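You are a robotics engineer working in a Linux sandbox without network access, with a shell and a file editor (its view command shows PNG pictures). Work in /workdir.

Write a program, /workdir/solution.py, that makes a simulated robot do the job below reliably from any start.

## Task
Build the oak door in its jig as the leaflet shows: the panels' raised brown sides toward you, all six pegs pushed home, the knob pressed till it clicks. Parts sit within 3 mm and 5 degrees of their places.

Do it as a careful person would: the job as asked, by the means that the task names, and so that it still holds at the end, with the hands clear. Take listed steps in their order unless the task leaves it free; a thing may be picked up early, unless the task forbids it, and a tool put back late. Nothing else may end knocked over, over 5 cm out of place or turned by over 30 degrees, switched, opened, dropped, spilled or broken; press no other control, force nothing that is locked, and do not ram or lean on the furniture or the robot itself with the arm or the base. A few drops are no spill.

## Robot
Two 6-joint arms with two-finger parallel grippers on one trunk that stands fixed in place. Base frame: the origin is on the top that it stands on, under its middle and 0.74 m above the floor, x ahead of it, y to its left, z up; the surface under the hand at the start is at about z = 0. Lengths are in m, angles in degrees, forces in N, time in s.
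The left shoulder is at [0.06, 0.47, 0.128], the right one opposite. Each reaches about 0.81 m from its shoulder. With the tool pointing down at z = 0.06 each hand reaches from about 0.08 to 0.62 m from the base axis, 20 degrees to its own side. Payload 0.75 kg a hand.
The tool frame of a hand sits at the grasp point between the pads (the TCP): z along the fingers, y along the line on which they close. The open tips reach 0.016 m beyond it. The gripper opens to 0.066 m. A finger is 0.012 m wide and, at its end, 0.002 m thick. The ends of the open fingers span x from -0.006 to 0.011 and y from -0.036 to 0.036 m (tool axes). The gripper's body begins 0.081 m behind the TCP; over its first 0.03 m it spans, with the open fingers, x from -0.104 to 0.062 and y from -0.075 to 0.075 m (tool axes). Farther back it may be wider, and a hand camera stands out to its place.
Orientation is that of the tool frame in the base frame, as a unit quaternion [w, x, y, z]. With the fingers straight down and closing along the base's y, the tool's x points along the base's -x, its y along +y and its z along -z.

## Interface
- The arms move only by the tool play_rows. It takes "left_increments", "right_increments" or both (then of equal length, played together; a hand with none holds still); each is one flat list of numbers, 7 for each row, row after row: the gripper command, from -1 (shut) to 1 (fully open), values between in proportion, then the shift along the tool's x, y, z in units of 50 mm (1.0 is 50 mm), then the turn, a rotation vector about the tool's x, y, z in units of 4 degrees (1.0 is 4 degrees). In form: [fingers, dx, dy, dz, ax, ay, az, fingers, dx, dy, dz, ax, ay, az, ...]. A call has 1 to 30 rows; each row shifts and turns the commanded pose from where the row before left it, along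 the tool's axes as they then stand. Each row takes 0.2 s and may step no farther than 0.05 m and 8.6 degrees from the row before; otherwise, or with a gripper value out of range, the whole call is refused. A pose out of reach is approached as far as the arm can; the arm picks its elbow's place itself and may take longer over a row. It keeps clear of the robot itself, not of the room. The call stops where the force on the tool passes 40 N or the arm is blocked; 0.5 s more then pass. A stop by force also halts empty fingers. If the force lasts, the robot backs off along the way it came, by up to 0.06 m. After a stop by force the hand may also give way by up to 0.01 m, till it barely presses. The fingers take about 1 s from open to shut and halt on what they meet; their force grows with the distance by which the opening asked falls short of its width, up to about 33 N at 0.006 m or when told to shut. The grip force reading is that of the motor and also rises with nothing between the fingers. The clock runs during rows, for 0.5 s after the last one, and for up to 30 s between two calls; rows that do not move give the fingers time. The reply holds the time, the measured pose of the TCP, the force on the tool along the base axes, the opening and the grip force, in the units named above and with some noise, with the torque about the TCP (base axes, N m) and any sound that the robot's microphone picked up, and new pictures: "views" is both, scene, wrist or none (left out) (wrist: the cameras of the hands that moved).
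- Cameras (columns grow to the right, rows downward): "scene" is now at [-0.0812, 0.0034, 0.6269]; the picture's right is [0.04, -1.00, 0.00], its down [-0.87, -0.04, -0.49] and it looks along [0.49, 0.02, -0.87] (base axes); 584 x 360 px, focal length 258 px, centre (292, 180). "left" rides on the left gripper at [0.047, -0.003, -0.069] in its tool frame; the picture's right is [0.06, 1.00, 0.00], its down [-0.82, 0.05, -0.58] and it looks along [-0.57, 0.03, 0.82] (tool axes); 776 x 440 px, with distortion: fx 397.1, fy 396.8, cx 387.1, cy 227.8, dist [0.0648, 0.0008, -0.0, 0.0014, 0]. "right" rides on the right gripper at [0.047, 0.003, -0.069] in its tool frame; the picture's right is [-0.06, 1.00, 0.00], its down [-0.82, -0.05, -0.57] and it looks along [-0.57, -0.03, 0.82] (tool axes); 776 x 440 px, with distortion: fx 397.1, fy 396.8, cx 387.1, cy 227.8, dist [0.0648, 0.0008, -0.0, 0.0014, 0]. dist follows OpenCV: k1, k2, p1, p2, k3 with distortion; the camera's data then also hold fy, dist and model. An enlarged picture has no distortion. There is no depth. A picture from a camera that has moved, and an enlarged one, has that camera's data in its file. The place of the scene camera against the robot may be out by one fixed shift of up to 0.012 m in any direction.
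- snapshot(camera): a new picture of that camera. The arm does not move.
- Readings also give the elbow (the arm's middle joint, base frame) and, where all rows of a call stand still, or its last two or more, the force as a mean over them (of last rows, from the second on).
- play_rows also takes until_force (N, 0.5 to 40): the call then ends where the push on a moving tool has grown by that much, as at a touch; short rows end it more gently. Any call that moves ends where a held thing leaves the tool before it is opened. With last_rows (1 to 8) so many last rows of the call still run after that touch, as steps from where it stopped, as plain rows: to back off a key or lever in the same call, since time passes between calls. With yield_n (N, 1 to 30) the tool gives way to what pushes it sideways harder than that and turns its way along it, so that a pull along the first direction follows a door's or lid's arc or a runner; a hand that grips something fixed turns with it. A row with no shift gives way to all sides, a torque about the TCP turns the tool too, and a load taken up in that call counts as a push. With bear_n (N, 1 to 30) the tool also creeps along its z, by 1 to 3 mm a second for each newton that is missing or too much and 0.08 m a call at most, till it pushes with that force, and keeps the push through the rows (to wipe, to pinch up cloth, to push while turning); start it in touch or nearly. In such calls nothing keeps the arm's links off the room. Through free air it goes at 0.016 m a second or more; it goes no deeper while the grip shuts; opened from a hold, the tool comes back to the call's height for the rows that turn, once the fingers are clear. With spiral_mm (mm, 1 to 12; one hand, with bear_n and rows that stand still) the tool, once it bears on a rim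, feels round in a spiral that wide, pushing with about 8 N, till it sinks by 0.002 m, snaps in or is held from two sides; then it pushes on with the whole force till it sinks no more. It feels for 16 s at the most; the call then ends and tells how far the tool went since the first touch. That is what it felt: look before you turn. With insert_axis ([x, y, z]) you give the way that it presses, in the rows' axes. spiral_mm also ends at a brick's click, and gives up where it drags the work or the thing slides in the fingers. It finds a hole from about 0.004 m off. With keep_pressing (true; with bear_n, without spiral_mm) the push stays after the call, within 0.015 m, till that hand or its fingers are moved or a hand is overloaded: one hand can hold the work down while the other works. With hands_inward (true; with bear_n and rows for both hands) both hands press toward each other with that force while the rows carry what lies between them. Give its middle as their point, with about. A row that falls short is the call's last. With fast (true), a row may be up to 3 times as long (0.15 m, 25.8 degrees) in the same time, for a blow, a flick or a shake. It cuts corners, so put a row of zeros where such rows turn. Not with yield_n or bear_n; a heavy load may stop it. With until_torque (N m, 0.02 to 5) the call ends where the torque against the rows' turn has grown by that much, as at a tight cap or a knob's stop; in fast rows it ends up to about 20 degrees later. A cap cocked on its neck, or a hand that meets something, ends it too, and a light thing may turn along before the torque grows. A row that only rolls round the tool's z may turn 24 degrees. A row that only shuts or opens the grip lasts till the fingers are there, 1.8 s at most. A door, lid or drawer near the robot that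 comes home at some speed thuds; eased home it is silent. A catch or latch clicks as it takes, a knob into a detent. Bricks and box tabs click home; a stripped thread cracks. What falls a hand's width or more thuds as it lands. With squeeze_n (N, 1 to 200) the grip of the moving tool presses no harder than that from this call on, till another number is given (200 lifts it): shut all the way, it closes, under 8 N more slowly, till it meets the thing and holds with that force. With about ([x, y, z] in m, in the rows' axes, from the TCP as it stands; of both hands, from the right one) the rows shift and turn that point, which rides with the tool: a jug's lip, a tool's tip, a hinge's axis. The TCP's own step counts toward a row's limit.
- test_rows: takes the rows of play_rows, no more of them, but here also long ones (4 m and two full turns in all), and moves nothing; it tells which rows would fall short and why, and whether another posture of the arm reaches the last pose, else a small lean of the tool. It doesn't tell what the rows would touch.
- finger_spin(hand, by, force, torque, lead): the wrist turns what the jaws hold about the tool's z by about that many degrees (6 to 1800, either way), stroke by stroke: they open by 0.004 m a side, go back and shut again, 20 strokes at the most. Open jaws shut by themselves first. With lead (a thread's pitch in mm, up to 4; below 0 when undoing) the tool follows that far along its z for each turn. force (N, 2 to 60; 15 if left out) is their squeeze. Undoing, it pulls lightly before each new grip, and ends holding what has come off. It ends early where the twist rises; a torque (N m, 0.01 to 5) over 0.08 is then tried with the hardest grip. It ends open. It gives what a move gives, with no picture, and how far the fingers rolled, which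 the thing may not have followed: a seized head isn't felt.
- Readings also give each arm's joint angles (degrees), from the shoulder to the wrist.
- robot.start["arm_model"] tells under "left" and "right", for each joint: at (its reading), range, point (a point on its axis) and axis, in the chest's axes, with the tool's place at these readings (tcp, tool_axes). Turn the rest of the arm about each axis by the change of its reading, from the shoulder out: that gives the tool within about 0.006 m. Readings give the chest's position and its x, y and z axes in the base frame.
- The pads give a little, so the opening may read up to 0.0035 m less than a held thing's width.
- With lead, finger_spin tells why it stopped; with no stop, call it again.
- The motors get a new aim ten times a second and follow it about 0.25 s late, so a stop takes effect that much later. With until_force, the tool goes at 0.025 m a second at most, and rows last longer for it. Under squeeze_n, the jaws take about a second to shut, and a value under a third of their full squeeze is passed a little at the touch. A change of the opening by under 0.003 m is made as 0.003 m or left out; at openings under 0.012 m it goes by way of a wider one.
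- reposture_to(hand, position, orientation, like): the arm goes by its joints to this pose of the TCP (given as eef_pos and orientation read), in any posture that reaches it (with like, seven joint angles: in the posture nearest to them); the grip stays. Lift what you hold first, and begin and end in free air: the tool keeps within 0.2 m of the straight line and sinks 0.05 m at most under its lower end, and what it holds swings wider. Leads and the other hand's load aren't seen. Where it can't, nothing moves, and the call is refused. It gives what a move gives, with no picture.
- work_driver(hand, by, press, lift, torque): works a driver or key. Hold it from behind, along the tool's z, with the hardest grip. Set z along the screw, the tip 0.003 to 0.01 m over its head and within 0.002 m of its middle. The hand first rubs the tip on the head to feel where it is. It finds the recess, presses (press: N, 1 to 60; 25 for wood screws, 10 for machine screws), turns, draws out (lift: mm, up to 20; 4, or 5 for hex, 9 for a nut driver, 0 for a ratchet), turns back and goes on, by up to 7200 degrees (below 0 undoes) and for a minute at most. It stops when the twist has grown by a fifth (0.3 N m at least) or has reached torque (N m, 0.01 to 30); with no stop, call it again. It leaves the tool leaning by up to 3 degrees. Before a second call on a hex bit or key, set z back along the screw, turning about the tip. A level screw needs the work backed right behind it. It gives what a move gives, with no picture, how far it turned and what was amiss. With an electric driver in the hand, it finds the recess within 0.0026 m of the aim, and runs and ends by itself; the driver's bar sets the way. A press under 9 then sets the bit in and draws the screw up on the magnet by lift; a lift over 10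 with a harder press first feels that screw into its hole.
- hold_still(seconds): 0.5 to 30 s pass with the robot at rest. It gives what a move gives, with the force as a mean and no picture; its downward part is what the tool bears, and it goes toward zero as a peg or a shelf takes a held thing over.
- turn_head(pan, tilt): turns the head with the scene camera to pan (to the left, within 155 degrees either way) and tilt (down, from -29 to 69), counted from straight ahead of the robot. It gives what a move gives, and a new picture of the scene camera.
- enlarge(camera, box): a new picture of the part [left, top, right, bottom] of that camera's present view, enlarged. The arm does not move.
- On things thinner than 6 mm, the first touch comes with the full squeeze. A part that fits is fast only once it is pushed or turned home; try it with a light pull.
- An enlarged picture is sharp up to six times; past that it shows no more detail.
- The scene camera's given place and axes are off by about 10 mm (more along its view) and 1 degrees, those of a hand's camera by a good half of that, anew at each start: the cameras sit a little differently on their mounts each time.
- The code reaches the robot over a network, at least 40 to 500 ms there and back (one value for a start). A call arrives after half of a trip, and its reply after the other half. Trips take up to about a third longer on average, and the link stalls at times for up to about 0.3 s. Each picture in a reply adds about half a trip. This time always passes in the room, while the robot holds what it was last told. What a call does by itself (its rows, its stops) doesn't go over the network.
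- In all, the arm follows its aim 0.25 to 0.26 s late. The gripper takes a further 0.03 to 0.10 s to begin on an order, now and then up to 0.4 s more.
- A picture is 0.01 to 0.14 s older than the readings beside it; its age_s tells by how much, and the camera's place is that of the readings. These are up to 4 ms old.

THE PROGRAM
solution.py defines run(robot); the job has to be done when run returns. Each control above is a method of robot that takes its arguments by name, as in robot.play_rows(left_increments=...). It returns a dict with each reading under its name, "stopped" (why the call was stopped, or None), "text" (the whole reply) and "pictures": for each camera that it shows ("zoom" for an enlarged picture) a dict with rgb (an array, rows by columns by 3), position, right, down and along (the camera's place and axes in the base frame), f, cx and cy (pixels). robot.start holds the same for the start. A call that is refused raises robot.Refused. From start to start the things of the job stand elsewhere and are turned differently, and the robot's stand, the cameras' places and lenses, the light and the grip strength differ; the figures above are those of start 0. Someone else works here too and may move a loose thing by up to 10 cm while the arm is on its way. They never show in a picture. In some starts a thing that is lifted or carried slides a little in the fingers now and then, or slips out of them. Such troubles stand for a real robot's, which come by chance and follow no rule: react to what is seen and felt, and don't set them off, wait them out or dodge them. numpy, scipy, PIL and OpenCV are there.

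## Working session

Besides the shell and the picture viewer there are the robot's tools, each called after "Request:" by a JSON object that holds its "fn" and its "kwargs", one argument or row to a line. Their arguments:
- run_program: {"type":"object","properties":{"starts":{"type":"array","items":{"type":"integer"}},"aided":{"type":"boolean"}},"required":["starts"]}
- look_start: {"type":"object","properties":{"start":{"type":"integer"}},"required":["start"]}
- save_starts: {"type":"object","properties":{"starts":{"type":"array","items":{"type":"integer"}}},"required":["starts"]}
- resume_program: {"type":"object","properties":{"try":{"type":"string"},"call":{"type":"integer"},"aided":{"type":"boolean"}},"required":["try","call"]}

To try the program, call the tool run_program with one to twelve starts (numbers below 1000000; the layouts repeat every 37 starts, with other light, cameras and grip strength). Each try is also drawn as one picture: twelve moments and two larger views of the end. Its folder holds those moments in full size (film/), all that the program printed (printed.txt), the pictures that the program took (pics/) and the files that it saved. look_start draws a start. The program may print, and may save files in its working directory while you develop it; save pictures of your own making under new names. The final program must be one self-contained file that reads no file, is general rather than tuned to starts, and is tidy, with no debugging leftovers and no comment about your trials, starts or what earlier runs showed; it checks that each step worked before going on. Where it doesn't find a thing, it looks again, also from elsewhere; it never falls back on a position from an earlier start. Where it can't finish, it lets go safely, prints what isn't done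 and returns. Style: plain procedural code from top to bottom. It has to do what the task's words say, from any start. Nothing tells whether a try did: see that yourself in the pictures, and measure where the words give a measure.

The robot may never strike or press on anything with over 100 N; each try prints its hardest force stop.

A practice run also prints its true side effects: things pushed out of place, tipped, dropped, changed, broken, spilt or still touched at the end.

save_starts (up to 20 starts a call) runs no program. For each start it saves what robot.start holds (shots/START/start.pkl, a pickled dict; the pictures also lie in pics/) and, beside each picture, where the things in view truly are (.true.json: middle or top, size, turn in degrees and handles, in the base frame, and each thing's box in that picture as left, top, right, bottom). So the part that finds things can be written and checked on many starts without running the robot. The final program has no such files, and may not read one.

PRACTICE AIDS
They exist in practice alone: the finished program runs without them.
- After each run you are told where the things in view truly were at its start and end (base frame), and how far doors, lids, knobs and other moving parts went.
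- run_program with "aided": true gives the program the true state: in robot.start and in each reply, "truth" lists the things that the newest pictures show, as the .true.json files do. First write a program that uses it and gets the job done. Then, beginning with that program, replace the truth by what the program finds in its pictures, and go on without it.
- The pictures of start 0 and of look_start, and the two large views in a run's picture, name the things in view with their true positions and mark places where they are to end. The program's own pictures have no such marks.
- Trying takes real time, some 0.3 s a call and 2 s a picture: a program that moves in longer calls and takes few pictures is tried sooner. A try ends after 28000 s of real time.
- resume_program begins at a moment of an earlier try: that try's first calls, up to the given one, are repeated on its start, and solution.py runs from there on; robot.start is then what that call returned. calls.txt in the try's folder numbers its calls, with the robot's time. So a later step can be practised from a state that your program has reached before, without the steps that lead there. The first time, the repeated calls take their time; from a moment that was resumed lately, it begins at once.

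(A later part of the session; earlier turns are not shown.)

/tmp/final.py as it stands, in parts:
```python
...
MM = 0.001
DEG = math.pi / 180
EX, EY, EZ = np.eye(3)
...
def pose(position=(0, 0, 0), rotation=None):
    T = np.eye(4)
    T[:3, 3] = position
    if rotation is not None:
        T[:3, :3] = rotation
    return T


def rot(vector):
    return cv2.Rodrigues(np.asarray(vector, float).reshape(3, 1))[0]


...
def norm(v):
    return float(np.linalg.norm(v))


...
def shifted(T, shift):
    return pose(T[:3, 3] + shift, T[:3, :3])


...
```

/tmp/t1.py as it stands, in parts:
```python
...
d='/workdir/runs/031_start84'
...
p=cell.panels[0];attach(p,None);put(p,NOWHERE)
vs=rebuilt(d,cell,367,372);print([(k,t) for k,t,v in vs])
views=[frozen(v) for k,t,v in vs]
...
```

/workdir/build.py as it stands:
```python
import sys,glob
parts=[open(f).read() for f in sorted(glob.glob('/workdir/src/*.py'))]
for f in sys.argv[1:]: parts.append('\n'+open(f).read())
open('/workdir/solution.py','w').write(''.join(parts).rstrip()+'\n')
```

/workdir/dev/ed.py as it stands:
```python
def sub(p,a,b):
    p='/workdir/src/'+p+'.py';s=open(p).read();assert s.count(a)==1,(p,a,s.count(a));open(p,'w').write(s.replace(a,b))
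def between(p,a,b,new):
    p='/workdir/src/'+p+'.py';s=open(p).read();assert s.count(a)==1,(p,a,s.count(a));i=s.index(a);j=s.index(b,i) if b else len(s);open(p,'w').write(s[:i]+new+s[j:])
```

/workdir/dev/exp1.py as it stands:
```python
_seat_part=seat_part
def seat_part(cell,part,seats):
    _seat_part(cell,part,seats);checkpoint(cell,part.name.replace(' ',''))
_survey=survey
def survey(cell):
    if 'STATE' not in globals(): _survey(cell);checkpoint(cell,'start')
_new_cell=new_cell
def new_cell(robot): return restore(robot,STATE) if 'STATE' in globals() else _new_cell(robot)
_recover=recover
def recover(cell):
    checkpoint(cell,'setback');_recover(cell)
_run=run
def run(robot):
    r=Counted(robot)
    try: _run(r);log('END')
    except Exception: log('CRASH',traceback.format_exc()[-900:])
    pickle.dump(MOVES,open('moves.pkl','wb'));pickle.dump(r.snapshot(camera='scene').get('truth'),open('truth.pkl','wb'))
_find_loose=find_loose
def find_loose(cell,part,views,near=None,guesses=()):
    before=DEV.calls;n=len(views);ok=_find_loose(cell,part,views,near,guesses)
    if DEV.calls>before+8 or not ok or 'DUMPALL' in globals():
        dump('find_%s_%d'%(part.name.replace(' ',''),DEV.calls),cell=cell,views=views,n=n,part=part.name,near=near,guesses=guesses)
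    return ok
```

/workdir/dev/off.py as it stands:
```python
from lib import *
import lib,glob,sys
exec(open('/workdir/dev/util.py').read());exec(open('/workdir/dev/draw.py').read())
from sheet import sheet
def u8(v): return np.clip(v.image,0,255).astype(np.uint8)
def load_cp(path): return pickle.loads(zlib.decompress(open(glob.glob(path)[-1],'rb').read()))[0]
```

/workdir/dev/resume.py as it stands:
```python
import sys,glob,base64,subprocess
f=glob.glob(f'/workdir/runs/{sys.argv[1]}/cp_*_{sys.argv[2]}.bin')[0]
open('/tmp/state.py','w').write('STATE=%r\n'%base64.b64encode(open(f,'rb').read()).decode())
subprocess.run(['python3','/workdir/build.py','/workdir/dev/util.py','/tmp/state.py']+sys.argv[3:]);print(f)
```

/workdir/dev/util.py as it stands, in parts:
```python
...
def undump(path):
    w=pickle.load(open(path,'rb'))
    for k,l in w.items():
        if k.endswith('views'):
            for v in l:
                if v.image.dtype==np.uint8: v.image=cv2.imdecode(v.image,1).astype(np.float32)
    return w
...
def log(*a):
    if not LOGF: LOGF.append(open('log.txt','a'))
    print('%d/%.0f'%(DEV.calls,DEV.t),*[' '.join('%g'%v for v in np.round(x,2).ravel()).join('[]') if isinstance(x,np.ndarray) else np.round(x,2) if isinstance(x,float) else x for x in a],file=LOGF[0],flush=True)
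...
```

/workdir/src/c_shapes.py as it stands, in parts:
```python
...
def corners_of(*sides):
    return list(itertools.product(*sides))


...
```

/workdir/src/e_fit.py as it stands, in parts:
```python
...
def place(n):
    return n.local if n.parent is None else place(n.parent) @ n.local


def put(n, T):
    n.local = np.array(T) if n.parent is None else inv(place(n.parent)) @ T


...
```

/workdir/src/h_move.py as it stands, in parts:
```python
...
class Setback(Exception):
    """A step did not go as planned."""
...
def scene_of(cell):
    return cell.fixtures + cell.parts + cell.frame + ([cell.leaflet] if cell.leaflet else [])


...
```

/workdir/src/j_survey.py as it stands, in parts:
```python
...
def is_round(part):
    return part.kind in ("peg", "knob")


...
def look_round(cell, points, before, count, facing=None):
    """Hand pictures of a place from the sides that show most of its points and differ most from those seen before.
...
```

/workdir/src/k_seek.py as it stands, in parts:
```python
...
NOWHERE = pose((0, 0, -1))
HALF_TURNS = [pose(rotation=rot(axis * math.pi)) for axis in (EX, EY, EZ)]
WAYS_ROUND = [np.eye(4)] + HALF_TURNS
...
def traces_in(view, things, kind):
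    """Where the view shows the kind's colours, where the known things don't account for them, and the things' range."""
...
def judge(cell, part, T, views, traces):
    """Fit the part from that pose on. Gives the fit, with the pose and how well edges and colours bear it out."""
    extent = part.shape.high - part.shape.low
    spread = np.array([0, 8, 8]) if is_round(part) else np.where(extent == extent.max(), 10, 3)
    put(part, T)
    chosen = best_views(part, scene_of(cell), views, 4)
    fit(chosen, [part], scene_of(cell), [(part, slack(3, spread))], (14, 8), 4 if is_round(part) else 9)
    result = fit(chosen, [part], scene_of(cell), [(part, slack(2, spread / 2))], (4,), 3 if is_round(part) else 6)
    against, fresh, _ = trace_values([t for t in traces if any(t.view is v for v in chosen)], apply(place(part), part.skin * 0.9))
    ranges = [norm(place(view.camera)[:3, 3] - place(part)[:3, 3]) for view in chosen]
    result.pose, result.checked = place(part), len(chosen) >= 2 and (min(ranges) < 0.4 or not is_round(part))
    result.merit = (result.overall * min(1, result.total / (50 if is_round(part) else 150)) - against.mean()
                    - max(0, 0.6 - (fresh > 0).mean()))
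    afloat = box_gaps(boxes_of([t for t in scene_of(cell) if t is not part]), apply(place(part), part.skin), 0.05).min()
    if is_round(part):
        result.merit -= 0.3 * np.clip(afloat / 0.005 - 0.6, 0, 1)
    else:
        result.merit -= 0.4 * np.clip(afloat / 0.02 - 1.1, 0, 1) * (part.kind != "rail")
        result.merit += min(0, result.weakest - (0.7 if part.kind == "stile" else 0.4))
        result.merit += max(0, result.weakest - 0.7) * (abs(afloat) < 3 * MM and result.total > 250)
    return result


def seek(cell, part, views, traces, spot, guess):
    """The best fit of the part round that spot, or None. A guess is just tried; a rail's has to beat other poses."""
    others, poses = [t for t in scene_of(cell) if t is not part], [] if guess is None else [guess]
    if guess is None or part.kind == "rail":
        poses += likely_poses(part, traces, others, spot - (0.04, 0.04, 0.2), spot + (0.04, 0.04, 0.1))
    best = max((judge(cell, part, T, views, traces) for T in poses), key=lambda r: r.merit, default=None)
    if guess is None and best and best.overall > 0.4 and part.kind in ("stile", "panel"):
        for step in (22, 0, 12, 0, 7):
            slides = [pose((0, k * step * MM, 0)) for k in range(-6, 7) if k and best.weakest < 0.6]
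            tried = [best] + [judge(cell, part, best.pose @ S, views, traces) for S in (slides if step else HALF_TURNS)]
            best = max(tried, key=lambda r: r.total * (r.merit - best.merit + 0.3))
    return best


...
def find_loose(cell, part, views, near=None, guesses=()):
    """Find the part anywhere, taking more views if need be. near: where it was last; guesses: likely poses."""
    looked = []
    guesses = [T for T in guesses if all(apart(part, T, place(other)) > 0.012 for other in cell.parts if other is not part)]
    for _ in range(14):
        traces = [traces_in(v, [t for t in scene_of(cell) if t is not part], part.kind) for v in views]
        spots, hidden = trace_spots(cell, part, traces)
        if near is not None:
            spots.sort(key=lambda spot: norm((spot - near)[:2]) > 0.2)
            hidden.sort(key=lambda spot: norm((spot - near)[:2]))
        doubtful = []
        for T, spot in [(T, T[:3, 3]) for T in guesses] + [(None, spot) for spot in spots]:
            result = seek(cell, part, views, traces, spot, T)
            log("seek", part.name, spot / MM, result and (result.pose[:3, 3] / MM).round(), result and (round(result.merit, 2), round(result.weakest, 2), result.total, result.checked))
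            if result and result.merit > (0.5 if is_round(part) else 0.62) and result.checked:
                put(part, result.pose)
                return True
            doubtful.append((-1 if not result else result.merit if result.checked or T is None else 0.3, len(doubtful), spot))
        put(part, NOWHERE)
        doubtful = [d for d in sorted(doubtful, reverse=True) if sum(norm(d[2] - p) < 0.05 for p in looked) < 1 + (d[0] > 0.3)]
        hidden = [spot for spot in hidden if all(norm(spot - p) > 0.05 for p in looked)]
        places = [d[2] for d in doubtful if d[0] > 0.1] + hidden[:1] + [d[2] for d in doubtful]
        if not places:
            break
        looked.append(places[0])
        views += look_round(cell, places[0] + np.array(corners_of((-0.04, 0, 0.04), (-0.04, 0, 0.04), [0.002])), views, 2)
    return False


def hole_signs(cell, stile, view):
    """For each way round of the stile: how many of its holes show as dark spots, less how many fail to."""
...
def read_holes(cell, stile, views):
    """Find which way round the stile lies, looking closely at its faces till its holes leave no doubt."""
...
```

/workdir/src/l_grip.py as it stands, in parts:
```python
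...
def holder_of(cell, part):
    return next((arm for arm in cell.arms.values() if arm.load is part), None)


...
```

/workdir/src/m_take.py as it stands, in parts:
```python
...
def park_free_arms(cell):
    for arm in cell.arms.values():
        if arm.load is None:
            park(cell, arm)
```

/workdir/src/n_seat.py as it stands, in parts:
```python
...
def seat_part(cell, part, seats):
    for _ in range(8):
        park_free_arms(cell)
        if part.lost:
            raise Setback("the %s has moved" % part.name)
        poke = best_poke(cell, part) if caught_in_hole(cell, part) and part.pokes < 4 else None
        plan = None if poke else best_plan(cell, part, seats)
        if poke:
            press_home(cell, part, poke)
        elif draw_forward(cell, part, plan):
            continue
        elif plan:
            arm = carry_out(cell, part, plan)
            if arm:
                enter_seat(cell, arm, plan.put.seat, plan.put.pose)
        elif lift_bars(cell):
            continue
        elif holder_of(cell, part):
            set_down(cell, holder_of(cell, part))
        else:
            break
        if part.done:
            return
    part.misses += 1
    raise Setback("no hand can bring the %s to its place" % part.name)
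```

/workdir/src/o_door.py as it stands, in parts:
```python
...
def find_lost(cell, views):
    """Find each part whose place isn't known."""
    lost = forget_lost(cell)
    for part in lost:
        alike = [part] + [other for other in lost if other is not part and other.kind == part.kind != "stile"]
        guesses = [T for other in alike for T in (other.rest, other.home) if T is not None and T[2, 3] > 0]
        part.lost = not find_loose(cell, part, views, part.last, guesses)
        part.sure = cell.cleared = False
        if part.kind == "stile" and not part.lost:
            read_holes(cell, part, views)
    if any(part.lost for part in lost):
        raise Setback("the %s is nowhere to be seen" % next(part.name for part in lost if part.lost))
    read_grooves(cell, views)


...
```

```bash
cd /workdir; ls runs/031_start84/pics | tail -60 | tr '\n' ' '; sed -n 355,374p runs/031_start84/calls.txt | cut -c1-150; grep -n "def table_views" -A22 src/*.py; grep -n "def look_round" -A40 src/*.py | cut -d- -f3-
```

```text
562_zoom.json 562_zoom.png 563_zoom.json 563_zoom.png 564_zoom.json 564_zoom.png 565_zoom.json 565_zoom.png 566_zoom.json 566_zoom.png 567_zoom.json 567_zoom.png 568_zoom.json 568_zoom.png 569_zoom.json 569_zoom.png 570_zoom.json 570_zoom.png 571_zoom.json 571_zoom.png 572_zoom.json 572_zoom.png 573_zoom.json 573_zoom.png 574_zoom.json 574_zoom.png 575_zoom.json 575_zoom.png 577_zoom.json 577_zoom.png 578_zoom.json 578_zoom.png 579_zoom.json 579_zoom.png 580_zoom.json 580_zoom.png 581_zoom.json 581_zoom.png 582_zoom.json 582_zoom.png 583_zoom.json 583_zoom.png 584_zoom.json 584_zoom.png 585_zoom.json 585_zoom.png 586_zoom.json 586_zoom.png 587_zoom.json 587_zoom.png 588_zoom.json 588_zoom.png 589_zoom.json 589_zoom.png 590_zoom.json 590_zoom.png 591_zoom.json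 591_zoom.png 592_scene.json 592_scene.png 355 788.2 s enlarge
356 788.9 s enlarge
357 791.5 s play_rows
358 793.7 s play_rows
359 795.0 s play_rows
360 796.7 s play_rows
361 797.9 s reposture_to
362 804.0 s play_rows
363 805.1 s reposture_to
364 805.5 s enlarge
365 806.4 s enlarge
366 807.4 s enlarge
367 808.2 s enlarge
368 808.8 s enlarge
369 809.4 s enlarge
370 810.0 s enlarge
371 810.6 s enlarge
372 811.2 s enlarge
373 822.0 s enlarge
374 822.9 s enlarge
src/j_survey.py:26:def table_views(cell):
src/j_survey.py-27-    """Enlarged head pictures that together cover the table."""
src/j_survey.py-28-    whole = Record(camera=cell.head, f=cell.robot.start["pictures"]["scene"]["f"], centre=np.zeros(2))
src/j_survey.py-29-    size = np.array(cell.robot.start["pictures"]["scene"]["rgb"].shape[1::-1])
src/j_survey.py-30-    rays = rays_through(whole, np.array(corners_of((-0.29, 0, 0.29), (-0.13, 0.19))) * size)
src/j_survey.py-31-    return [head_view(cell, place(cell.head)[:3, 3] + ray, 2.9) for ray in rays]
src/j_survey.py-32-
src/j_survey.py-33-
src/j_survey.py-34-def find_kit(cell, overview):
src/j_survey.py-35-    cell.kit = node(pose((0.3, 0, 0)))
src/j_survey.py-36-    cell.fixtures = [thing(name, s, pose(at), cell.kit) for name, (s, at) in FIXTURES.items()]
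src/j_survey.py-37-    cell.jig = cell.fixtures[0]
src/j_survey.py-38-    eye = place(cell.head)[:3, 3]
src/j_survey.py-39-    ground = corners_of(np.arange(-0.13, 0.14, 0.012), np.arange(-0.48, 0.48, 0.012), [0])
src/j_survey.py-40-    rays = unit(apply(cell.kit.local, ground) - eye)
src/j_survey.py-41-    reach, _, _, owner = cast(eye, rays, cell.fixtures)
src/j_survey.py-42-    points = apply(inv(cell.kit.local), eye + rays * reach[:, None])
src/j_survey.py-43-    logs = np.log(overview.image + 14)
src/j_survey.py-44-    yellow = np.clip((logs[..., 0] + logs[..., 1]) / 2 - logs[..., 2] + 0.5 * (logs[..., 0] - logs[..., 1]), 0, None)
src/j_survey.py-45-    yellow = np.clip(yellow - np.median(yellow), 0, 0.3)
src/j_survey.py-46-    cell.kit.local, _ = best_spot(overview, yellow, points[owner >= 0][::2], points[owner < 0][::2],
src/j_survey.py-47-                                  np.arange(0.15, 0.5, 0.008), np.arange(-0.3, 0.3, 0.008), np.arange(-9, 10, 3) * DEG)
src/j_survey.py-48-    views = table_views(cell)
src/j_survey.py:98:def look_round(cell, points, before, count, facing=None):
    """Hand pictures of a place from the sides that show most of its points and differ most from those seen before.

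    With facing, they are close-ups of a face that is turned that way."""
    middle, views = points.mean(0), []
    ranges, room, lowest = ((0.24, 0.32), 0.05, 0.15) if facing is None else ((0.15, 0.3), 0.025, 0.07)
    for arm in sorted(cell.arms.values(), key=lambda arm: norm(arm.build.base[:3, 3] - middle)):
        if arm.load is not None or len(views) == count:
            continue
        if other_arm(cell, arm).load is None:
            park(cell, other_arm(cell, arm))
        arm.grip, space, choices = 1.0, space_for(cell, arm, opening=OPEN), []
        for q in look_postures(arm, space, [middle], ranges, 62 * DEG, 90, room, len(before)):
            T = forward(arm.build, q)
            eye = (T @ arm.camera.local)[:3, 3]
            shown = np.mean(cast(eye, unit(points - eye), scene_of(cell))[0] > norm_rows(points - eye) - 0.005)
            shown *= 1 if facing is None else 2 * unit(eye - middle) @ facing
            if T[2, 3] > lowest and shown > (0.1 if facing is None else 0.35):
                choices.append((q, unit(eye - middle), shown))
        while choices and len(views) < count:
            seen = np.array([unit(place(v.camera)[:3, 3] - middle) for v in before + views])
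            worth = [3 * shown + norm_rows(seen.reshape(-1, 3) - side).min(initial=1.0) * 2 - 0.6 * travel(arm.q, q) for q, side, shown in choices]
            try:
                travel_to(cell, arm, choices.pop(int(np.argmax(worth)))[0])
            except Setback:
                continue
            view = look(cell, arm)
            views.append(frozen(view if facing is None else wrist_view(cell, arm, middle, 2.0)))
    return views
```

```bash
cd /workdir; python3 - <<'E'
import json,glob,os
for k in range(385,420):
    for f in glob.glob('runs/031_start84/pics/%d_*.json'%k):
        p=json.load(open(f));print(os.path.basename(f),[round(x,2) for x in p['position']],round(p['f']),[round(x,2) for x in p['along']],round(p['cx']),round(p['cy']))
E
```

```text
390_zoom.json [0.35, -0.46, 0.09] 407 [0.03, 0.92, 0.4] 388 229
391_zoom.json [-0.07, -0.0, 0.63] 694 [0.56, -0.0, -0.83] -6 249
394_zoom.json [0.35, -0.42, 0.08] 407 [0.02, 0.91, 0.41] 388 229
395_zoom.json [-0.07, -0.0, 0.63] 694 [0.56, -0.0, -0.83] -6 249
397_zoom.json [0.35, -0.4, 0.08] 407 [0.03, 0.92, 0.4] 388 229
398_zoom.json [-0.07, -0.0, 0.63] 694 [0.56, -0.0, -0.83] -6 249
402_zoom.json [0.35, -0.4, 0.14] 407 [0.02, 0.92, 0.39] 388 229
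403_zoom.json [-0.07, -0.0, 0.63] 694 [0.56, -0.0, -0.83] -12 258
411_zoom.json [-0.07, -0.0, 0.63] 764 [0.56, -0.0, -0.83] 148 274
412_zoom.json [-0.07, -0.0, 0.63] 764 [0.56, -0.0, -0.83] 333 274
413_zoom.json [-0.07, -0.0, 0.63] 764 [0.56, -0.0, -0.83] 518 271
415_zoom.json [-0.07, -0.0, 0.63] 672 [0.56, -0.0, -0.83] 784 316
416_zoom.json [-0.07, -0.0, 0.63] 672 [0.56, -0.0, -0.83] 784 -17
417_zoom.json [-0.07, -0.0, 0.63] 669 [0.56, -0.0, -0.83] 292 316
418_zoom.json [-0.07, -0.0, 0.63] 669 [0.56, -0.0, -0.83] 292 -17
419_zoom.json [-0.07, -0.0, 0.63] 672 [0.56, -0.0, -0.83] -200 316
```

```bash
cd /workdir; sed -i 's/rebuilt(d,cell,367,372)/rebuilt(d,cell,415,420)/' /tmp/t1.py; ./py 200 /tmp/t1.py | tail -n +7; ./py - <<'E'
import cv2,numpy as np
a=[cv2.imread('/tmp/v%d.png'%k) for k in (4,)]
cv2.imwrite('/workdir/v/a.png',np.vstack(a))
E
```

```text
[array([ 0.384, -0.28 ,  0.012]), array([ 0.272, -0.216,  0.012]), array([0.28 , 0.28 , 0.012]), array([ 0.488, -0.432,  0.012]), array([0.464, 0.312, 0.012]), array([ 0.272, -0.36 ,  0.012])]
[ 399. -312.   63.] [  19. -124. -126.] 0.27 0.37 0.3 163
[ 401. -322.   72.] [ 2. -5. -5.] 0.39 0.64 0.44 91
[ 396. -315.   71.] [-1.  0. -7.] 0.31 0.67 0.53 88
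[ 387. -302.   89.] [137.  43.  39.] 0.03 0.25 0.18 190
[ 343. -291.  120.] [   7.   82. -111.] -0.05 0.21 0.13 183
[ 344. -283.  122.] [148.  31.  54.] 0.15 0.29 0.26 187
[ 378. -296.   81.] [165.  12.  35.] 0.1 0.27 0.23 168
[ 375. -296.   84.] [  8. 141. -30.] 0.02 0.24 0.18 210

-45 [ 375. -295.   94.] [-44.  -0.  -3.] -0.1 0.26 0.15 103
-36 [ 375. -301.   97.] [-33.  -6. -11.] 0.01 0.31 0.21 119
-27 [ 370. -296.   91.] [-27.  -2. -12.] 0.08 0.33 0.31 92
-18 [ 371. -295.   91.] [-18.  -1. -12.] 0.31 0.51 0.38 100
-9 [ 373. -297.   94.] [ -4.   2. -11.] 0.5 0.62 0.47 120
0 [ 372. -299.   93.] [ 2.  2. -4.] 0.48 0.59 0.41 122
9 [ 371. -301.   96.] [7. 0. 1.] 0.58 0.67 0.44 130
18 [ 373. -295.   93.] [15.  1. 11.] 0.42 0.53 0.3 150
27 [ 373. -294.   92.] [23.  1. 11.] 0.15 0.34 0.28 130
36 [ 372. -299.   94.] [35. -1.  5.] 0.2 0.35 0.35 116
45 [ 374. -298.   95.] [43. -1. 10.] 0.17 0.32 0.27 147
```

View /workdir/v/a.png

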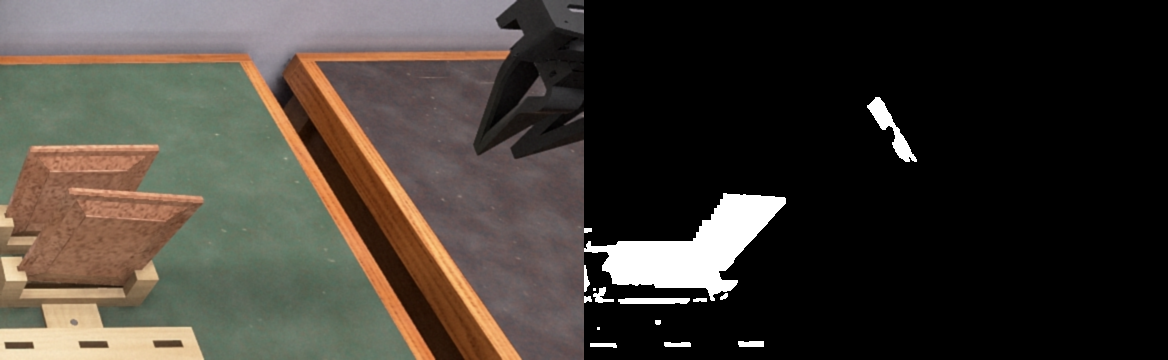

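```bash
cd /workdir; mkdir -p old/src_0120; cp src/*.py old/src_0120/; cd dev; cat > /tmp/e1.py <<'E'
from ed import *
sub('k_seek','''    result.pose, result.checked = place(part), len(chosen) >= 2 and (min(ranges) < 0.4 or not is_round(part))
''','''    plain_from_afar = part.kind in ("rail", "stile") and part.misses < 2
    result.pose, result.checked = place(part), len(chosen) >= 2 and (min(ranges) < 0.4 or plain_from_afar)
''')
sub('k_seek','''    if guess is None or part.kind == "rail":
''','''    if guess is not None and part.kind == "panel":
        poses += [guess @ pose((0, 0, 0.016), rot(EX * angle * DEG)) for angle in (-18, -9, 0, 9, 18)]
    if guess is None or part.kind == "rail":
''')
sub('k_seek','''A guess is just tried; a rail's has to beat other poses.''','''A rail's or panel's guess has to beat other poses.''')
sub('n_seat','''    part.misses += 1
    raise Setback("no hand''','''    part.misses += 1
    if part.misses >= 2 and not (is_round(part) or holder_of(cell, part)):
        part.lost, part.rest = True, place(part)
    raise Setback("no hand''')
E
python3 - <<'E'
import sys;sys.path.insert(0,'.');exec(open('/tmp/e1.py').read())
E
cd ..; cat > dev/exp3.py <<'E'
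class Enough(BaseException): pass
_seat_part2=seat_part
def seat_part(cell,part,seats):
    _seat_part2(cell,part,seats)
    if part is cell.panels[0]: park_free_arms(cell);raise Enough()
_build_door=build_door
def build_door(cell): recover(cell);_build_door(cell)
_run2=run
def run(robot):
    try: _run2(robot)
    except Enough: log('ENOUGH')
E
python3 dev/resume.py 031_start84 357 dev/exp1.py dev/exp3.py; grep -n "def restore" -A14 dev/util.py
```

```text
/workdir/runs/031_start84/cp_setback_357.bin
51:def restore(robot,blob):
52-    cell,pics=pickle.loads(zlib.decompress(base64.b64decode(blob)));cell.robot=robot;robot.start=dict(robot.start,pictures=pics);return cell
53-_restore=restore
54:def restore(robot,blob):
55-    cell=_restore(robot,blob)
56-    for p in cell.parts:
57-        p.last=getattr(p,'last',None);p.pokes=getattr(p,'pokes',0);p.misses=getattr(p,'misses',0)
58-        if p.seat is not None and not hasattr(p.seat,'play'): p.seat.play=0.0
59-    return cell
60-def truth_of(name):
61-    return [t for t in (DEV.last.get('truth') or []) if name in str(t)]
62-LESSONS=[]
63-_learn=learn_leads
64-def learn_leads(arm,heading,short,stuck):
65-    LESSONS.append((DEV.calls,arm.hand,MOVES[-1][2],arm.q,heading,short,stuck,{k:v.copy() for k,v in arm.lead.items()},arm.load.mass if arm.load else 0));_learn(arm,heading,short,stuck)
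```

Request:
{"fn": "resume_program", "kwargs": {
  "try": "031_start84",
  "call": 357,
  "aided": true
}}

```text
start 84: the program ran to its end; ended at 1531 s after 266 calls; force stops 0; side effects: none; picture: runs/032_start84/film.png
truly, at the start (base frame, m): plain door stile middle [0.45, 0.22, 0.031], turned -90.0 degrees; knob stile middle [0.51, 0.22, 0.031], turned -90.0 degrees; end rail middle [0.558, -0.371, 0.01], turned 50.0 degrees; double-grooved rail middle [0.219, -0.057, 0.01], turned 169.0 degrees; end rail middle [0.473, -0.203, 0.012], turned 70.0 degrees; raised door panel middle [0.358, -0.3, 0.08], turned -90.0 degrees; raised door panel middle [0.433, -0.3, 0.08], turned -90.0 degrees; walnut peg middle [0.277, 0.298, 0.03], turned -90.0 degrees; walnut peg middle [0.277, 0.343, 0.03], turned -90.0 degrees; walnut peg middle [0.277, 0.388, 0.03], turned -90.0 degrees; walnut peg middle [0.277, 0.433, 0.03], turned -90.0 degrees; walnut peg middle [0.367, 0.298, 0.03], turned -90.0 degrees; walnut peg middle [0.367, 0.343, 0.03], turned -90.0 degrees; door knob middle [0.356, 0.433, 0.029], turned -90.0 degrees; door leaflet middle [0.674, -0.03, 0.133], turned -90.0 degrees
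truly, at the end (base frame, m): plain door stile middle [0.35, 0.03, 0.035], turned -90.0 degrees; knob stile middle [0.51, 0.22, 0.031], turned -90.0 degrees; end rail middle [0.35, 0.187, 0.12], turned -89.0 degrees; double-grooved rail middle [0.35, 0.029, 0.12], turned -90.0 degrees; end rail middle [0.35, -0.128, 0.12], turned 90.0 degrees; raised door panel middle [0.358, -0.3, 0.08], turned -90.0 degrees; raised door panel middle [0.348, 0.107, 0.119], turned -90.0 degrees; walnut peg middle [0.277, 0.298, 0.03], turned -90.0 degrees; walnut peg middle [0.277, 0.343, 0.03], turned -90.0 degrees; walnut peg middle [0.277, 0.388, 0.03], turned -90.0 degrees; walnut peg middle [0.277, 0.433, 0.03], turned -90.0 degrees; walnut peg middle [0.367, 0.298, 0.03], turned -90.0 degrees; walnut peg middle [0.367, 0.343, 0.03], turned -90.0 degrees; door knob middle [0.356, 0.433, 0.029], turned -90.0 degrees
Setback: no hand can bring the panel 1 to its place
Setback: no hand can bring the panel 1 to its place
Setback: no hand can bring the panel 1 to its place
Setback: no hand can bring the panel 1 to its place
Setback: no hand can bring the panel 1 to its place
Setback: no hand can bring the panel 1 to its place
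Setback: no hand can bring the panel 1 to its place
Setback: no hand can bring the panel 1 to its place
Not done: knob stile, panel 1, peg 1, peg 2, peg 3, peg 4, peg 5, peg 6, knob
```

```bash
cd /workdir; grep -vE 'sink|seated|fit rail|fit knob' runs/032_start84/log.txt | cut -c1-170 | head -70; ls runs/032_start84 | grep -v snap
```

```text
15/805   fit panel 2 0.69 0.57 120 [-0.2 0 0 -0.1 0.2 -0] sd [0.7 0.6 0.5 0.6 0.5 0.6]
15/805 seek panel 1 [375.26 -297.3 79.71] [371 -300 95] (np.float64(0.53), 0.43, 130, False)
15/805 seek panel 1 [384 -280 12] [393 -316 77] (np.float64(0.56), 0.5, 182, False)
15/805 seek panel 1 [272 -216 12] [404 -330 64] (np.float64(0.51), 0.43, 184, False)
15/805 seek panel 1 [488 -432 12] [422 -333 65] (np.float64(0.05), 0.3, 127, False)
15/805 seek panel 1 [272 -360 12] [389 -314 82] (np.float64(0.6), 0.41, 193, False)
15/805 seek panel 1 [456 320 12] [434 259 114] (np.float64(-0.18), 0.43, 155, False)
15/805 seek panel 1 [280 280 12] [238 300 107] (np.float64(0.25), 0.41, 185, False)
24/863 seek panel 1 [375.26 -297.3 79.71] [375 -299 94] (np.float64(0.51), 0.31, 430, True)
24/863 seek panel 1 [384 -280 12] [374 -303 97] (np.float64(0.47), 0.33, 513, True)
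24/863 seek panel 1 [128 -616 12] None None
24/863 seek panel 1 [288 280 12] [253 312 84] (np.float64(0.23), 0.45, 324, False)
24/863 seek panel 1 [464 48 12] [459 75 62] (np.float64(-0.17), 0.28, 123, False)
24/863 seek panel 1 [504 -456 12] [431 -333 74] (np.float64(-0.3), 0.1, 276, True)
24/863 seek panel 1 [472 312 12] [463 273 88] (np.float64(-0.07), 0.51, 172, False)
32/908 seek panel 1 [375.26 -297.3 79.71] [376 -298 80] (np.float64(0.42), 0.21, 554, True)
32/908 seek panel 1 [384 -296 12] [374 -301 86] (np.float64(0.39), 0.33, 652, True)
32/908 seek panel 1 [360 -168 12] [388 -203 69] (np.float64(0.05), 0.25, 399, True)
32/908 seek panel 1 [128 -616 12] None None
32/908 seek panel 1 [464 48 12] [533 85 42] (np.float64(-0.3), 0.34, 151, False)
32/908 seek panel 1 [288 280 12] [228 292 127] (np.float64(0.23), 0.41, 376, False)
32/908 seek panel 1 [472 240 12] [403 238 157] (np.float64(-0.46), 0.24, 183, False)
41/956 seek panel 1 [375.26 -297.3 79.71] [376 -298 80] (np.float64(0.56), 0.31, 691, True)
41/956 seek panel 1 [384 -296 12] [376 -298 80] (np.float64(0.81), 0.51, 653, True)
44/983 SETBACK no hand can bring the panel 1 to its place
53/983   fit panel 1 0.9 0.7 125 [-0.8 0.3 -0.1 -0.1 0.3 -0.1] sd [0.5 0.6 0.5 0.6 0.3 0.5]
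53/983   fit panel 2 0.83 0.61 101 [-0.3 -0 0 -0.1 0.3 -0.1] sd [0.7 0.6 0.5 0.6 0.5 0.6]
53/983 PLAN panel 2 right bay True 0.7 grip 0 [-1.9 -27 35] tool z [-0 0.95 -0.31]
58/1000   fit panel 2 0.82 0.66 268 [0.1 -0.2 -0.1 -0 0.2 0.1] sd [0.2 0.5 0.4 0.3 0.1 0.2]
61/1004   fit panel 2 0.66 0.57 301 [0.3 -0.4 -0 -0.1 -0 -0.2] sd [0.1 0.4 0.3 0.2 0.1 0.1]
64/1008   fit panel 2 0.69 0.57 341 [0.1 0.2 -0 -0 -0 0] sd [0.1 0.3 0.2 0.2 0.1 0.1]
64/1008   at grip [-0.7 1.2 0.5 -0.2 -0.1 -0]
66/1013   shut 13.4
69/1017   fit panel 2 0.68 0.42 358 [1 -0.3 0.9 -0.1 0.1 0.1] sd [0.1 0.3 0.3 0.2 0.1 0.1]
75/1032   fit panel 2 0.72 0.55 439 [-1.1 -0.1 0.8 -0 -0.3 -0] sd [0.1 0.2 0.1 0.1 0.1 0.1]
80/1042   fit panel 2 0.86 0.8 425 [-0.6 -0.1 -0.2 0.1 0.4 0] sd [0.2 0.2 0.2 0.2 0.2 0.1]
83/1046   fit panel 2 0.87 0.83 411 [-0.1 0.1 0 0 0 0] sd [0.1 0.3 0.2 0.3 0.1 0.1]
86/1050   fit panel 2 0.86 0.67 474 [0 0 -0.1 -0 0.1 0.1] sd [0.1 0.3 0.2 0.3 0.1 0.1]
86/1050   at grip [0.1 0.5 0.5 0.1 -0 0.1]
88/1055   shut 13.4
95/1070   fit panel 2 0.81 0.58 487 [-0.5 -0.5 -0.1 -0 -0.1 -0.1] sd [0.1 0.3 0.2 0.3 0.1 0.1]
100/1076   fit panel 2 0.81 0.59 487 [0.1 -0 -0 0 0.1 -0] sd [0.1 0.2 0.2 0.3 0.1 0.1]
100/1076   wrist [-0.4 -0.2 -0.6 0 -0 0]
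103/1082   fit panel 2 0.77 0.58 485 [-0.3 -0 -0.1 -0.2 0.3 -0.2] sd [0.1 0.2 0.2 0.3 0.1 0.1]
103/1082   wrist [-0.3 -0.2 -0.5 -0.1 -0 -0]
106/1089  lined up [0.3 0.6 -0.2 -0.3 0.1 0.2]
129/1133   fit panel 2 0.81 0.36 382 [0.5 -0.4 -0.4 0 -0.9 0.1] sd [0.2 1.1 0.3 0.8 0.1 0.1]
129/1133   wrist [-0.3 0.1 0.2 -0 -0 -0]
129/1133  stopped 1.82 1.81
132/1136   fit panel 2 0.84 0.5 408 [-0.2 -0.7 -1 0.6 0.1 -0.1] sd [0.2 0.5 0.4 0.6 0.1 0.1]
136/1143   fit panel 2 0.81 0.56 346 [-0 -0.6 -1.7 0.5 0.2 -0.1] sd [0.2 0.5 0.5 0.6 0.2 0.1]
139/1153 SETBACK no hand can bring the panel 1 to its place
140/1153   fit panel 2 0.9 0.81 60 [-0.2 -0.7 -2.2 0.4 0.4 0.2] sd [0.7 0.6 1 0.7 0.4 0.7]
149/1153 seek panel 1 [375.67 -297.68 79.86] [375 -297 80] (np.float64(0.76), 0.76, 127, False)
149/1153 seek panel 1 [400 -280 12] [394 -311 61] (np.float64(0.68), 0.62, 171, False)
149/1153 seek panel 1 [496 -328 12] [394 -311 61] (np.float64(0.68), 0.58, 168, False)
149/1153 seek panel 1 [280 -216 12] [369 -294 79] (np.float64(0.55), 0.48, 231, False)
149/1153 seek panel 1 [488 -432 12] [455 -345 47] (np.float64(0.64), 0.43, 156, False)
149/1153 seek panel 1 [464 312 12] [445 258 100] (np.float64(-0.09), 0.49, 163, False)
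149/1153 seek panel 1 [288 280 12] [238 307 110] (np.float64(0.24), 0.44, 316, False)
157/1208 seek panel 1 [375.67 -297.68 79.86] [376 -298 80] (np.float64(0.85), 0.5, 334, True)
160/1220 SETBACK no hand can bring the panel 1 to its place
161/1220   fit panel 2 0.93 0.85 60 [-0.2 -0.7 -2.2 0.4 0.4 0.2] sd [0.7 0.6 1 0.7 0.4 0.7]
170/1220 seek panel 1 [375.51 -297.85 79.69] [375 -297 80] (np.float64(0.76), 0.71, 127, False)
170/1220 seek panel 1 [400 -280 12] [396 -313 57] (np.float64(0.65), 0.48, 176, False)
170/1220 seek panel 1 [496 -328 12] [394 -311 61] (np.float64(0.66), 0.61, 171, False)
170/1220 seek panel 1 [280 -216 12] [380 -292 66] (np.float64(0.31), 0.36, 202, False)
170/1220 seek panel 1 [272 -360 12] [395 -312 58] (np.float64(0.66), 0.52, 175, False)
170/1220 seek panel 1 [464 320 12] [500 315 26] (np.float64(-0.22), 0.46, 124, False)
170/1220 seek panel 1 [280 280 12] [232 295 120] (np.float64(0.33), 0.43, 338, False)
calls.txt
cp_panel2_136.bin
cp_setback_0.bin
cp_setback_139.bin
cp_setback_160.bin
cp_setback_181.bin
cp_setback_202.bin
cp_setback_223.bin
cp_setback_244.bin
cp_setback_44.bin
film
film.png
find_panel1_41.pkl
log.txt
moves.pkl
pics
printed.txt
solution.py
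truth.pkl
```

```bash
cd /workdir; cat > /tmp/t2.py <<'E'
from off import *
cell=load_cp('runs/032_start84/cp_setback_44.bin');p=cell.panels[0];print(place(p).round(2))
cell=load_cp('runs/032_start84/cp_setback_160.bin');p=cell.panels[0];print(place(p).round(2))
d=undump('runs/032_start84/find_panel1_41.pkl');cell=d['cell'];views=d['views'];p=cell.panels[0];T=place(p)
traces=[traces_in(v,[t for t in scene_of(cell) if t is not p],'panel') for v in views]
for S in WAYS_ROUND:
    r=judge(cell,p,T@S,views,traces);print(np.diag(r.pose)[:3].round(),(r.pose[:3,3]/MM).round(),round(r.merit,2),round(r.overall,2),round(r.weakest,2),r.total)
print(len(views),d['n'])
ims=[cv2.resize(u8(v)[...,::-1],(582,330)) for v in views[6:12]]
cv2.imwrite('v/a.png',np.vstack([np.hstack(ims[k:k+2]) for k in (0,2,4)]))
E
./py 200 /tmp/t2.py; sed -n '/^PANEL/,/^$/p' src/c_shapes.py src/d_kit.py | head -20
```

```text
[[ 1.    0.   -0.    0.38]
 [ 0.   -1.    0.   -0.3 ]
 [-0.   -0.   -1.    0.08]
 [ 0.    0.    0.    1.  ]]
[[ 1.   -0.   -0.    0.38]
 [-0.   -1.   -0.   -0.3 ]
 [-0.    0.   -1.    0.08]
 [ 0.    0.    0.    1.  ]]
[ 1. -1. -1.] [ 376. -298.   80.] 0.55 0.64 0.31 687
[1. 1. 1.] [ 376. -298.   80.] 0.57 0.66 0.32 667
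[-1. -1.  1.] [ 376. -298.   79.] 0.28 0.5 0.19 696
[-1.  1. -1.] [ 376. -298.   79.] 0.27 0.48 0.19 691
12 6
PANEL, PEG, KNOB, LEAFLET = panel_shape(), peg_shape(), knob_shape(), leaflet_shape()
```

View /workdir/v/a.png

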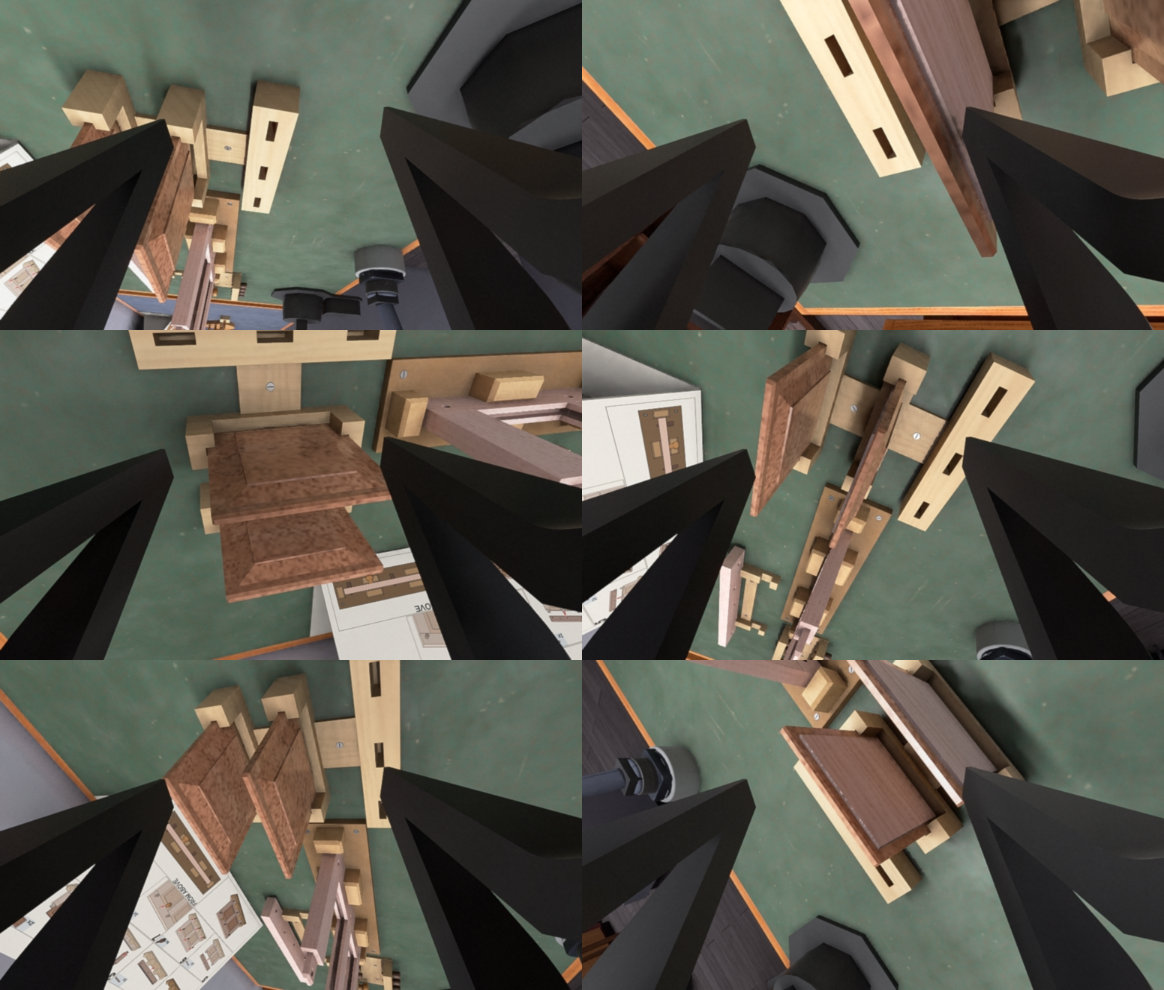

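```bash
cd /workdir; grep -n "def space_for" -A12 src/*.py | cut -d- -f3-; grep -n "def scene_of" -A5 src/*.py| cut -d- -f3-; grep -n "def space_of" -A16 src/*.py| cut -d- -f3-; grep -n "def travel_to" -A40 src/*.py| cut -d- -f3-; grep -n "def park(" -A14 src/*.py| cut -d- -f3-; grep -n "def new_part" -A8 src/*.py| cut -d- -f3-
```

```text
src/h_move.py:270:def space_for(cell, arm, without=(), opening=None):
    things = [t for t in scene_of(cell) + other_arm(cell, arm).parts if t is not arm.load and all(t is not u for u in without)]
    load = apply(inv(place(arm.tool)) @ place(arm.load), arm.load.skin) if arm.load else None
    return space_of(arm, things, arm.opening if opening is None else opening, load)


def travel_to(cell, arm, goal):
    """Go to the joint set by a way that keeps clear of all that is known."""
    space = space_for(cell, arm)
    for margin in (0.03, 0.018) if arm.known else (0.06, 0.04):
        way = clear_way(space, arm.q, goal, margin)
        if way:
            command_afresh(cell, arm)
src/h_move.py:61:def scene_of(cell):
    return cell.fixtures + cell.parts + cell.frame + ([cell.leaflet] if cell.leaflet else [])


def robot_of(cell):
    return [part for arm in cell.arms.values() for part in arm.parts]
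src/g_plan.py:9:def space_of(arm, things, opening=OPEN, load=None):
    return Record(build=arm.build, hand=arm.hand, barred=arm.barred, boxes=boxes_of(things),
                  balls=hand_balls(opening), load=np.zeros((0, 3)) if load is None else load)


def mount_gaps(shoulder, points):
    """How far the points are outside the zones round an arm's mount and the post's foot that the robot avoids."""
    p = points - shoulder * (1, 1, 0)
    plate = norm_rows(np.maximum(np.abs(p + 0.018 * EX) - (0.092, 0.076, 0.061), 0))
    column = np.hypot(norm_rows(p[:, :2]), np.maximum(p[:, 2] - 0.149, 0)) - 0.015
    foot = norm_rows(np.maximum(np.abs(points) - (0.042, 0.042, 0.014), 0))
    return np.min([plate, column, foot], 0) - 0.037


def singular_gap(q):
    """How far the arm is from having its wrist over its shoulder or its elbow straight, where rows go astray."""
    outward = UPPER_ARM * math.sin(q[1] + UPPER_BEND) + FOREARM * math.sin(q[1] + q[2])
src/h_move.py:276:def travel_to(cell, arm, goal):
    """Go to the joint set by a way that keeps clear of all that is known."""
    space = space_for(cell, arm)
    for margin in (0.03, 0.018) if arm.known else (0.06, 0.04):
        way = clear_way(space, arm.q, goal, margin)
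        if way:
            command_afresh(cell, arm)
            follow(cell, arm, way[1:], 0.03 if arm.load else 0.042)
            command_afresh(cell, arm)
            return
    log("no way", arm.q / DEG, goal / DEG, clearance(space, arm.q) / MM, clearance(space, goal) / MM)
    raise Setback("the %s arm found no clear way" % arm.hand)


def park(cell, arm):
    if travel(arm.q, PARK[arm.hand]) > 0.03:
        travel_to(cell, arm, PARK[arm.hand])
src/h_move.py:290:def park(cell, arm):
    if travel(arm.q, PARK[arm.hand]) > 0.03:
        travel_to(cell, arm, PARK[arm.hand])
src/j_survey.py:73:def new_part(cell, kind, name, its_shape, mass, T):
    part = thing(name, its_shape, T)
    part.kind, part.mass, part.skin, part.rest, part.grooves = kind, mass, surface_points(its_shape), np.array(T), ()
    part.steady = part.done = part.lost = part.sure = False
    part.last = part.seat = part.home = None
    part.pokes = part.misses = 0
    cell.parts.append(part)
    return part
```

```bash
cd /workdir/dev; python3 - <<'E'
from ed import *
sub('k_seek','''        looked.append(places[0])
        views += look_round(cell, places[0] + np.array(corners_of((-0.04, 0, 0.04), (-0.04, 0, 0.04), [0.002])), views, 2)
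''','''        looked.append(places[0])
        if part.kind == "panel" and guesses:  # it may still stand there, and the hand has to keep off it
            put(part, shifted(min(guesses, key=lambda T: norm(T[:3, 3] - near)), 0.025 * EZ))
        views += look_round(cell, places[0] + np.array(corners_of((-0.04, 0, 0.04), (-0.04, 0, 0.04), [0.002])), views, 2)
        put(part, NOWHERE)
''')
sub('o_door','''            read_holes(cell, part, views)
''','''            read_holes(cell, part, views)
        if part.kind == "panel" and place(part)[2, 2] < 0:
            put(part, place(part) @ HALF_TURNS[0])
''')
E
cd ..; grep -n "\.last" src/*.py; python3 dev/resume.py 031_start84 357 dev/exp1.py dev/exp3.py
```

```text
src/j_survey.py:77:    part.last = part.seat = part.home = None
src/o_door.py:147:        part.last = place(part)[:3, 3] if place(part)[2, 3] > -0.5 else part.last
src/o_door.py:158:        part.lost = not find_loose(cell, part, views, part.last, guesses)
/workdir/runs/031_start84/cp_setback_357.bin
```

Request:
{"fn": "resume_program", "kwargs": {
  "try": "031_start84",
  "call": 357,
  "aided": true
}}

```text
start 84: the program ran to its end; ended at 1114 s after 124 calls; force stops 0; side effects: none; picture: runs/033_start84/film.png
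truly, at the start (base frame, m): plain door stile middle [0.45, 0.22, 0.031], turned -90.0 degrees; knob stile middle [0.51, 0.22, 0.031], turned -90.0 degrees; end rail middle [0.558, -0.371, 0.01], turned 50.0 degrees; double-grooved rail middle [0.219, -0.057, 0.01], turned 169.0 degrees; end rail middle [0.473, -0.203, 0.012], turned 70.0 degrees; raised door panel middle [0.358, -0.3, 0.08], turned -90.0 degrees; raised door panel middle [0.433, -0.3, 0.08], turned -90.0 degrees; walnut peg middle [0.277, 0.298, 0.03], turned -90.0 degrees; walnut peg middle [0.277, 0.343, 0.03], turned -90.0 degrees; walnut peg middle [0.277, 0.388, 0.03], turned -90.0 degrees; walnut peg middle [0.277, 0.433, 0.03], turned -90.0 degrees; walnut peg middle [0.367, 0.298, 0.03], turned -90.0 degrees; walnut peg middle [0.367, 0.343, 0.03], turned -90.0 degrees; door knob middle [0.356, 0.433, 0.029], turned -90.0 degrees; door leaflet middle [0.674, -0.03, 0.133], turned -90.0 degrees
truly, at the end (base frame, m): plain door stile middle [0.35, 0.03, 0.035], turned -90.0 degrees; knob stile middle [0.51, 0.22, 0.031], turned -90.0 degrees; end rail middle [0.349, 0.187, 0.12], turned -90.0 degrees; double-grooved rail middle [0.349, 0.03, 0.12], turned -90.0 degrees; end rail middle [0.35, -0.128, 0.12], turned 90.0 degrees; raised door panel middle [0.347, 0.109, 0.119], turned -90.0 degrees; raised door panel middle [0.433, -0.3, 0.08], turned -90.0 degrees; walnut peg middle [0.277, 0.298, 0.03], turned -90.0 degrees; walnut peg middle [0.277, 0.343, 0.03], turned -90.0 degrees; walnut peg middle [0.277, 0.388, 0.03], turned -90.0 degrees; walnut peg middle [0.277, 0.433, 0.03], turned -90.0 degrees; walnut peg middle [0.367, 0.298, 0.03], turned -90.0 degrees; walnut peg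 middle [0.367, 0.343, 0.03], turned -90.0 degrees; door knob middle [0.356, 0.433, 0.029], turned -90.0 degrees
```

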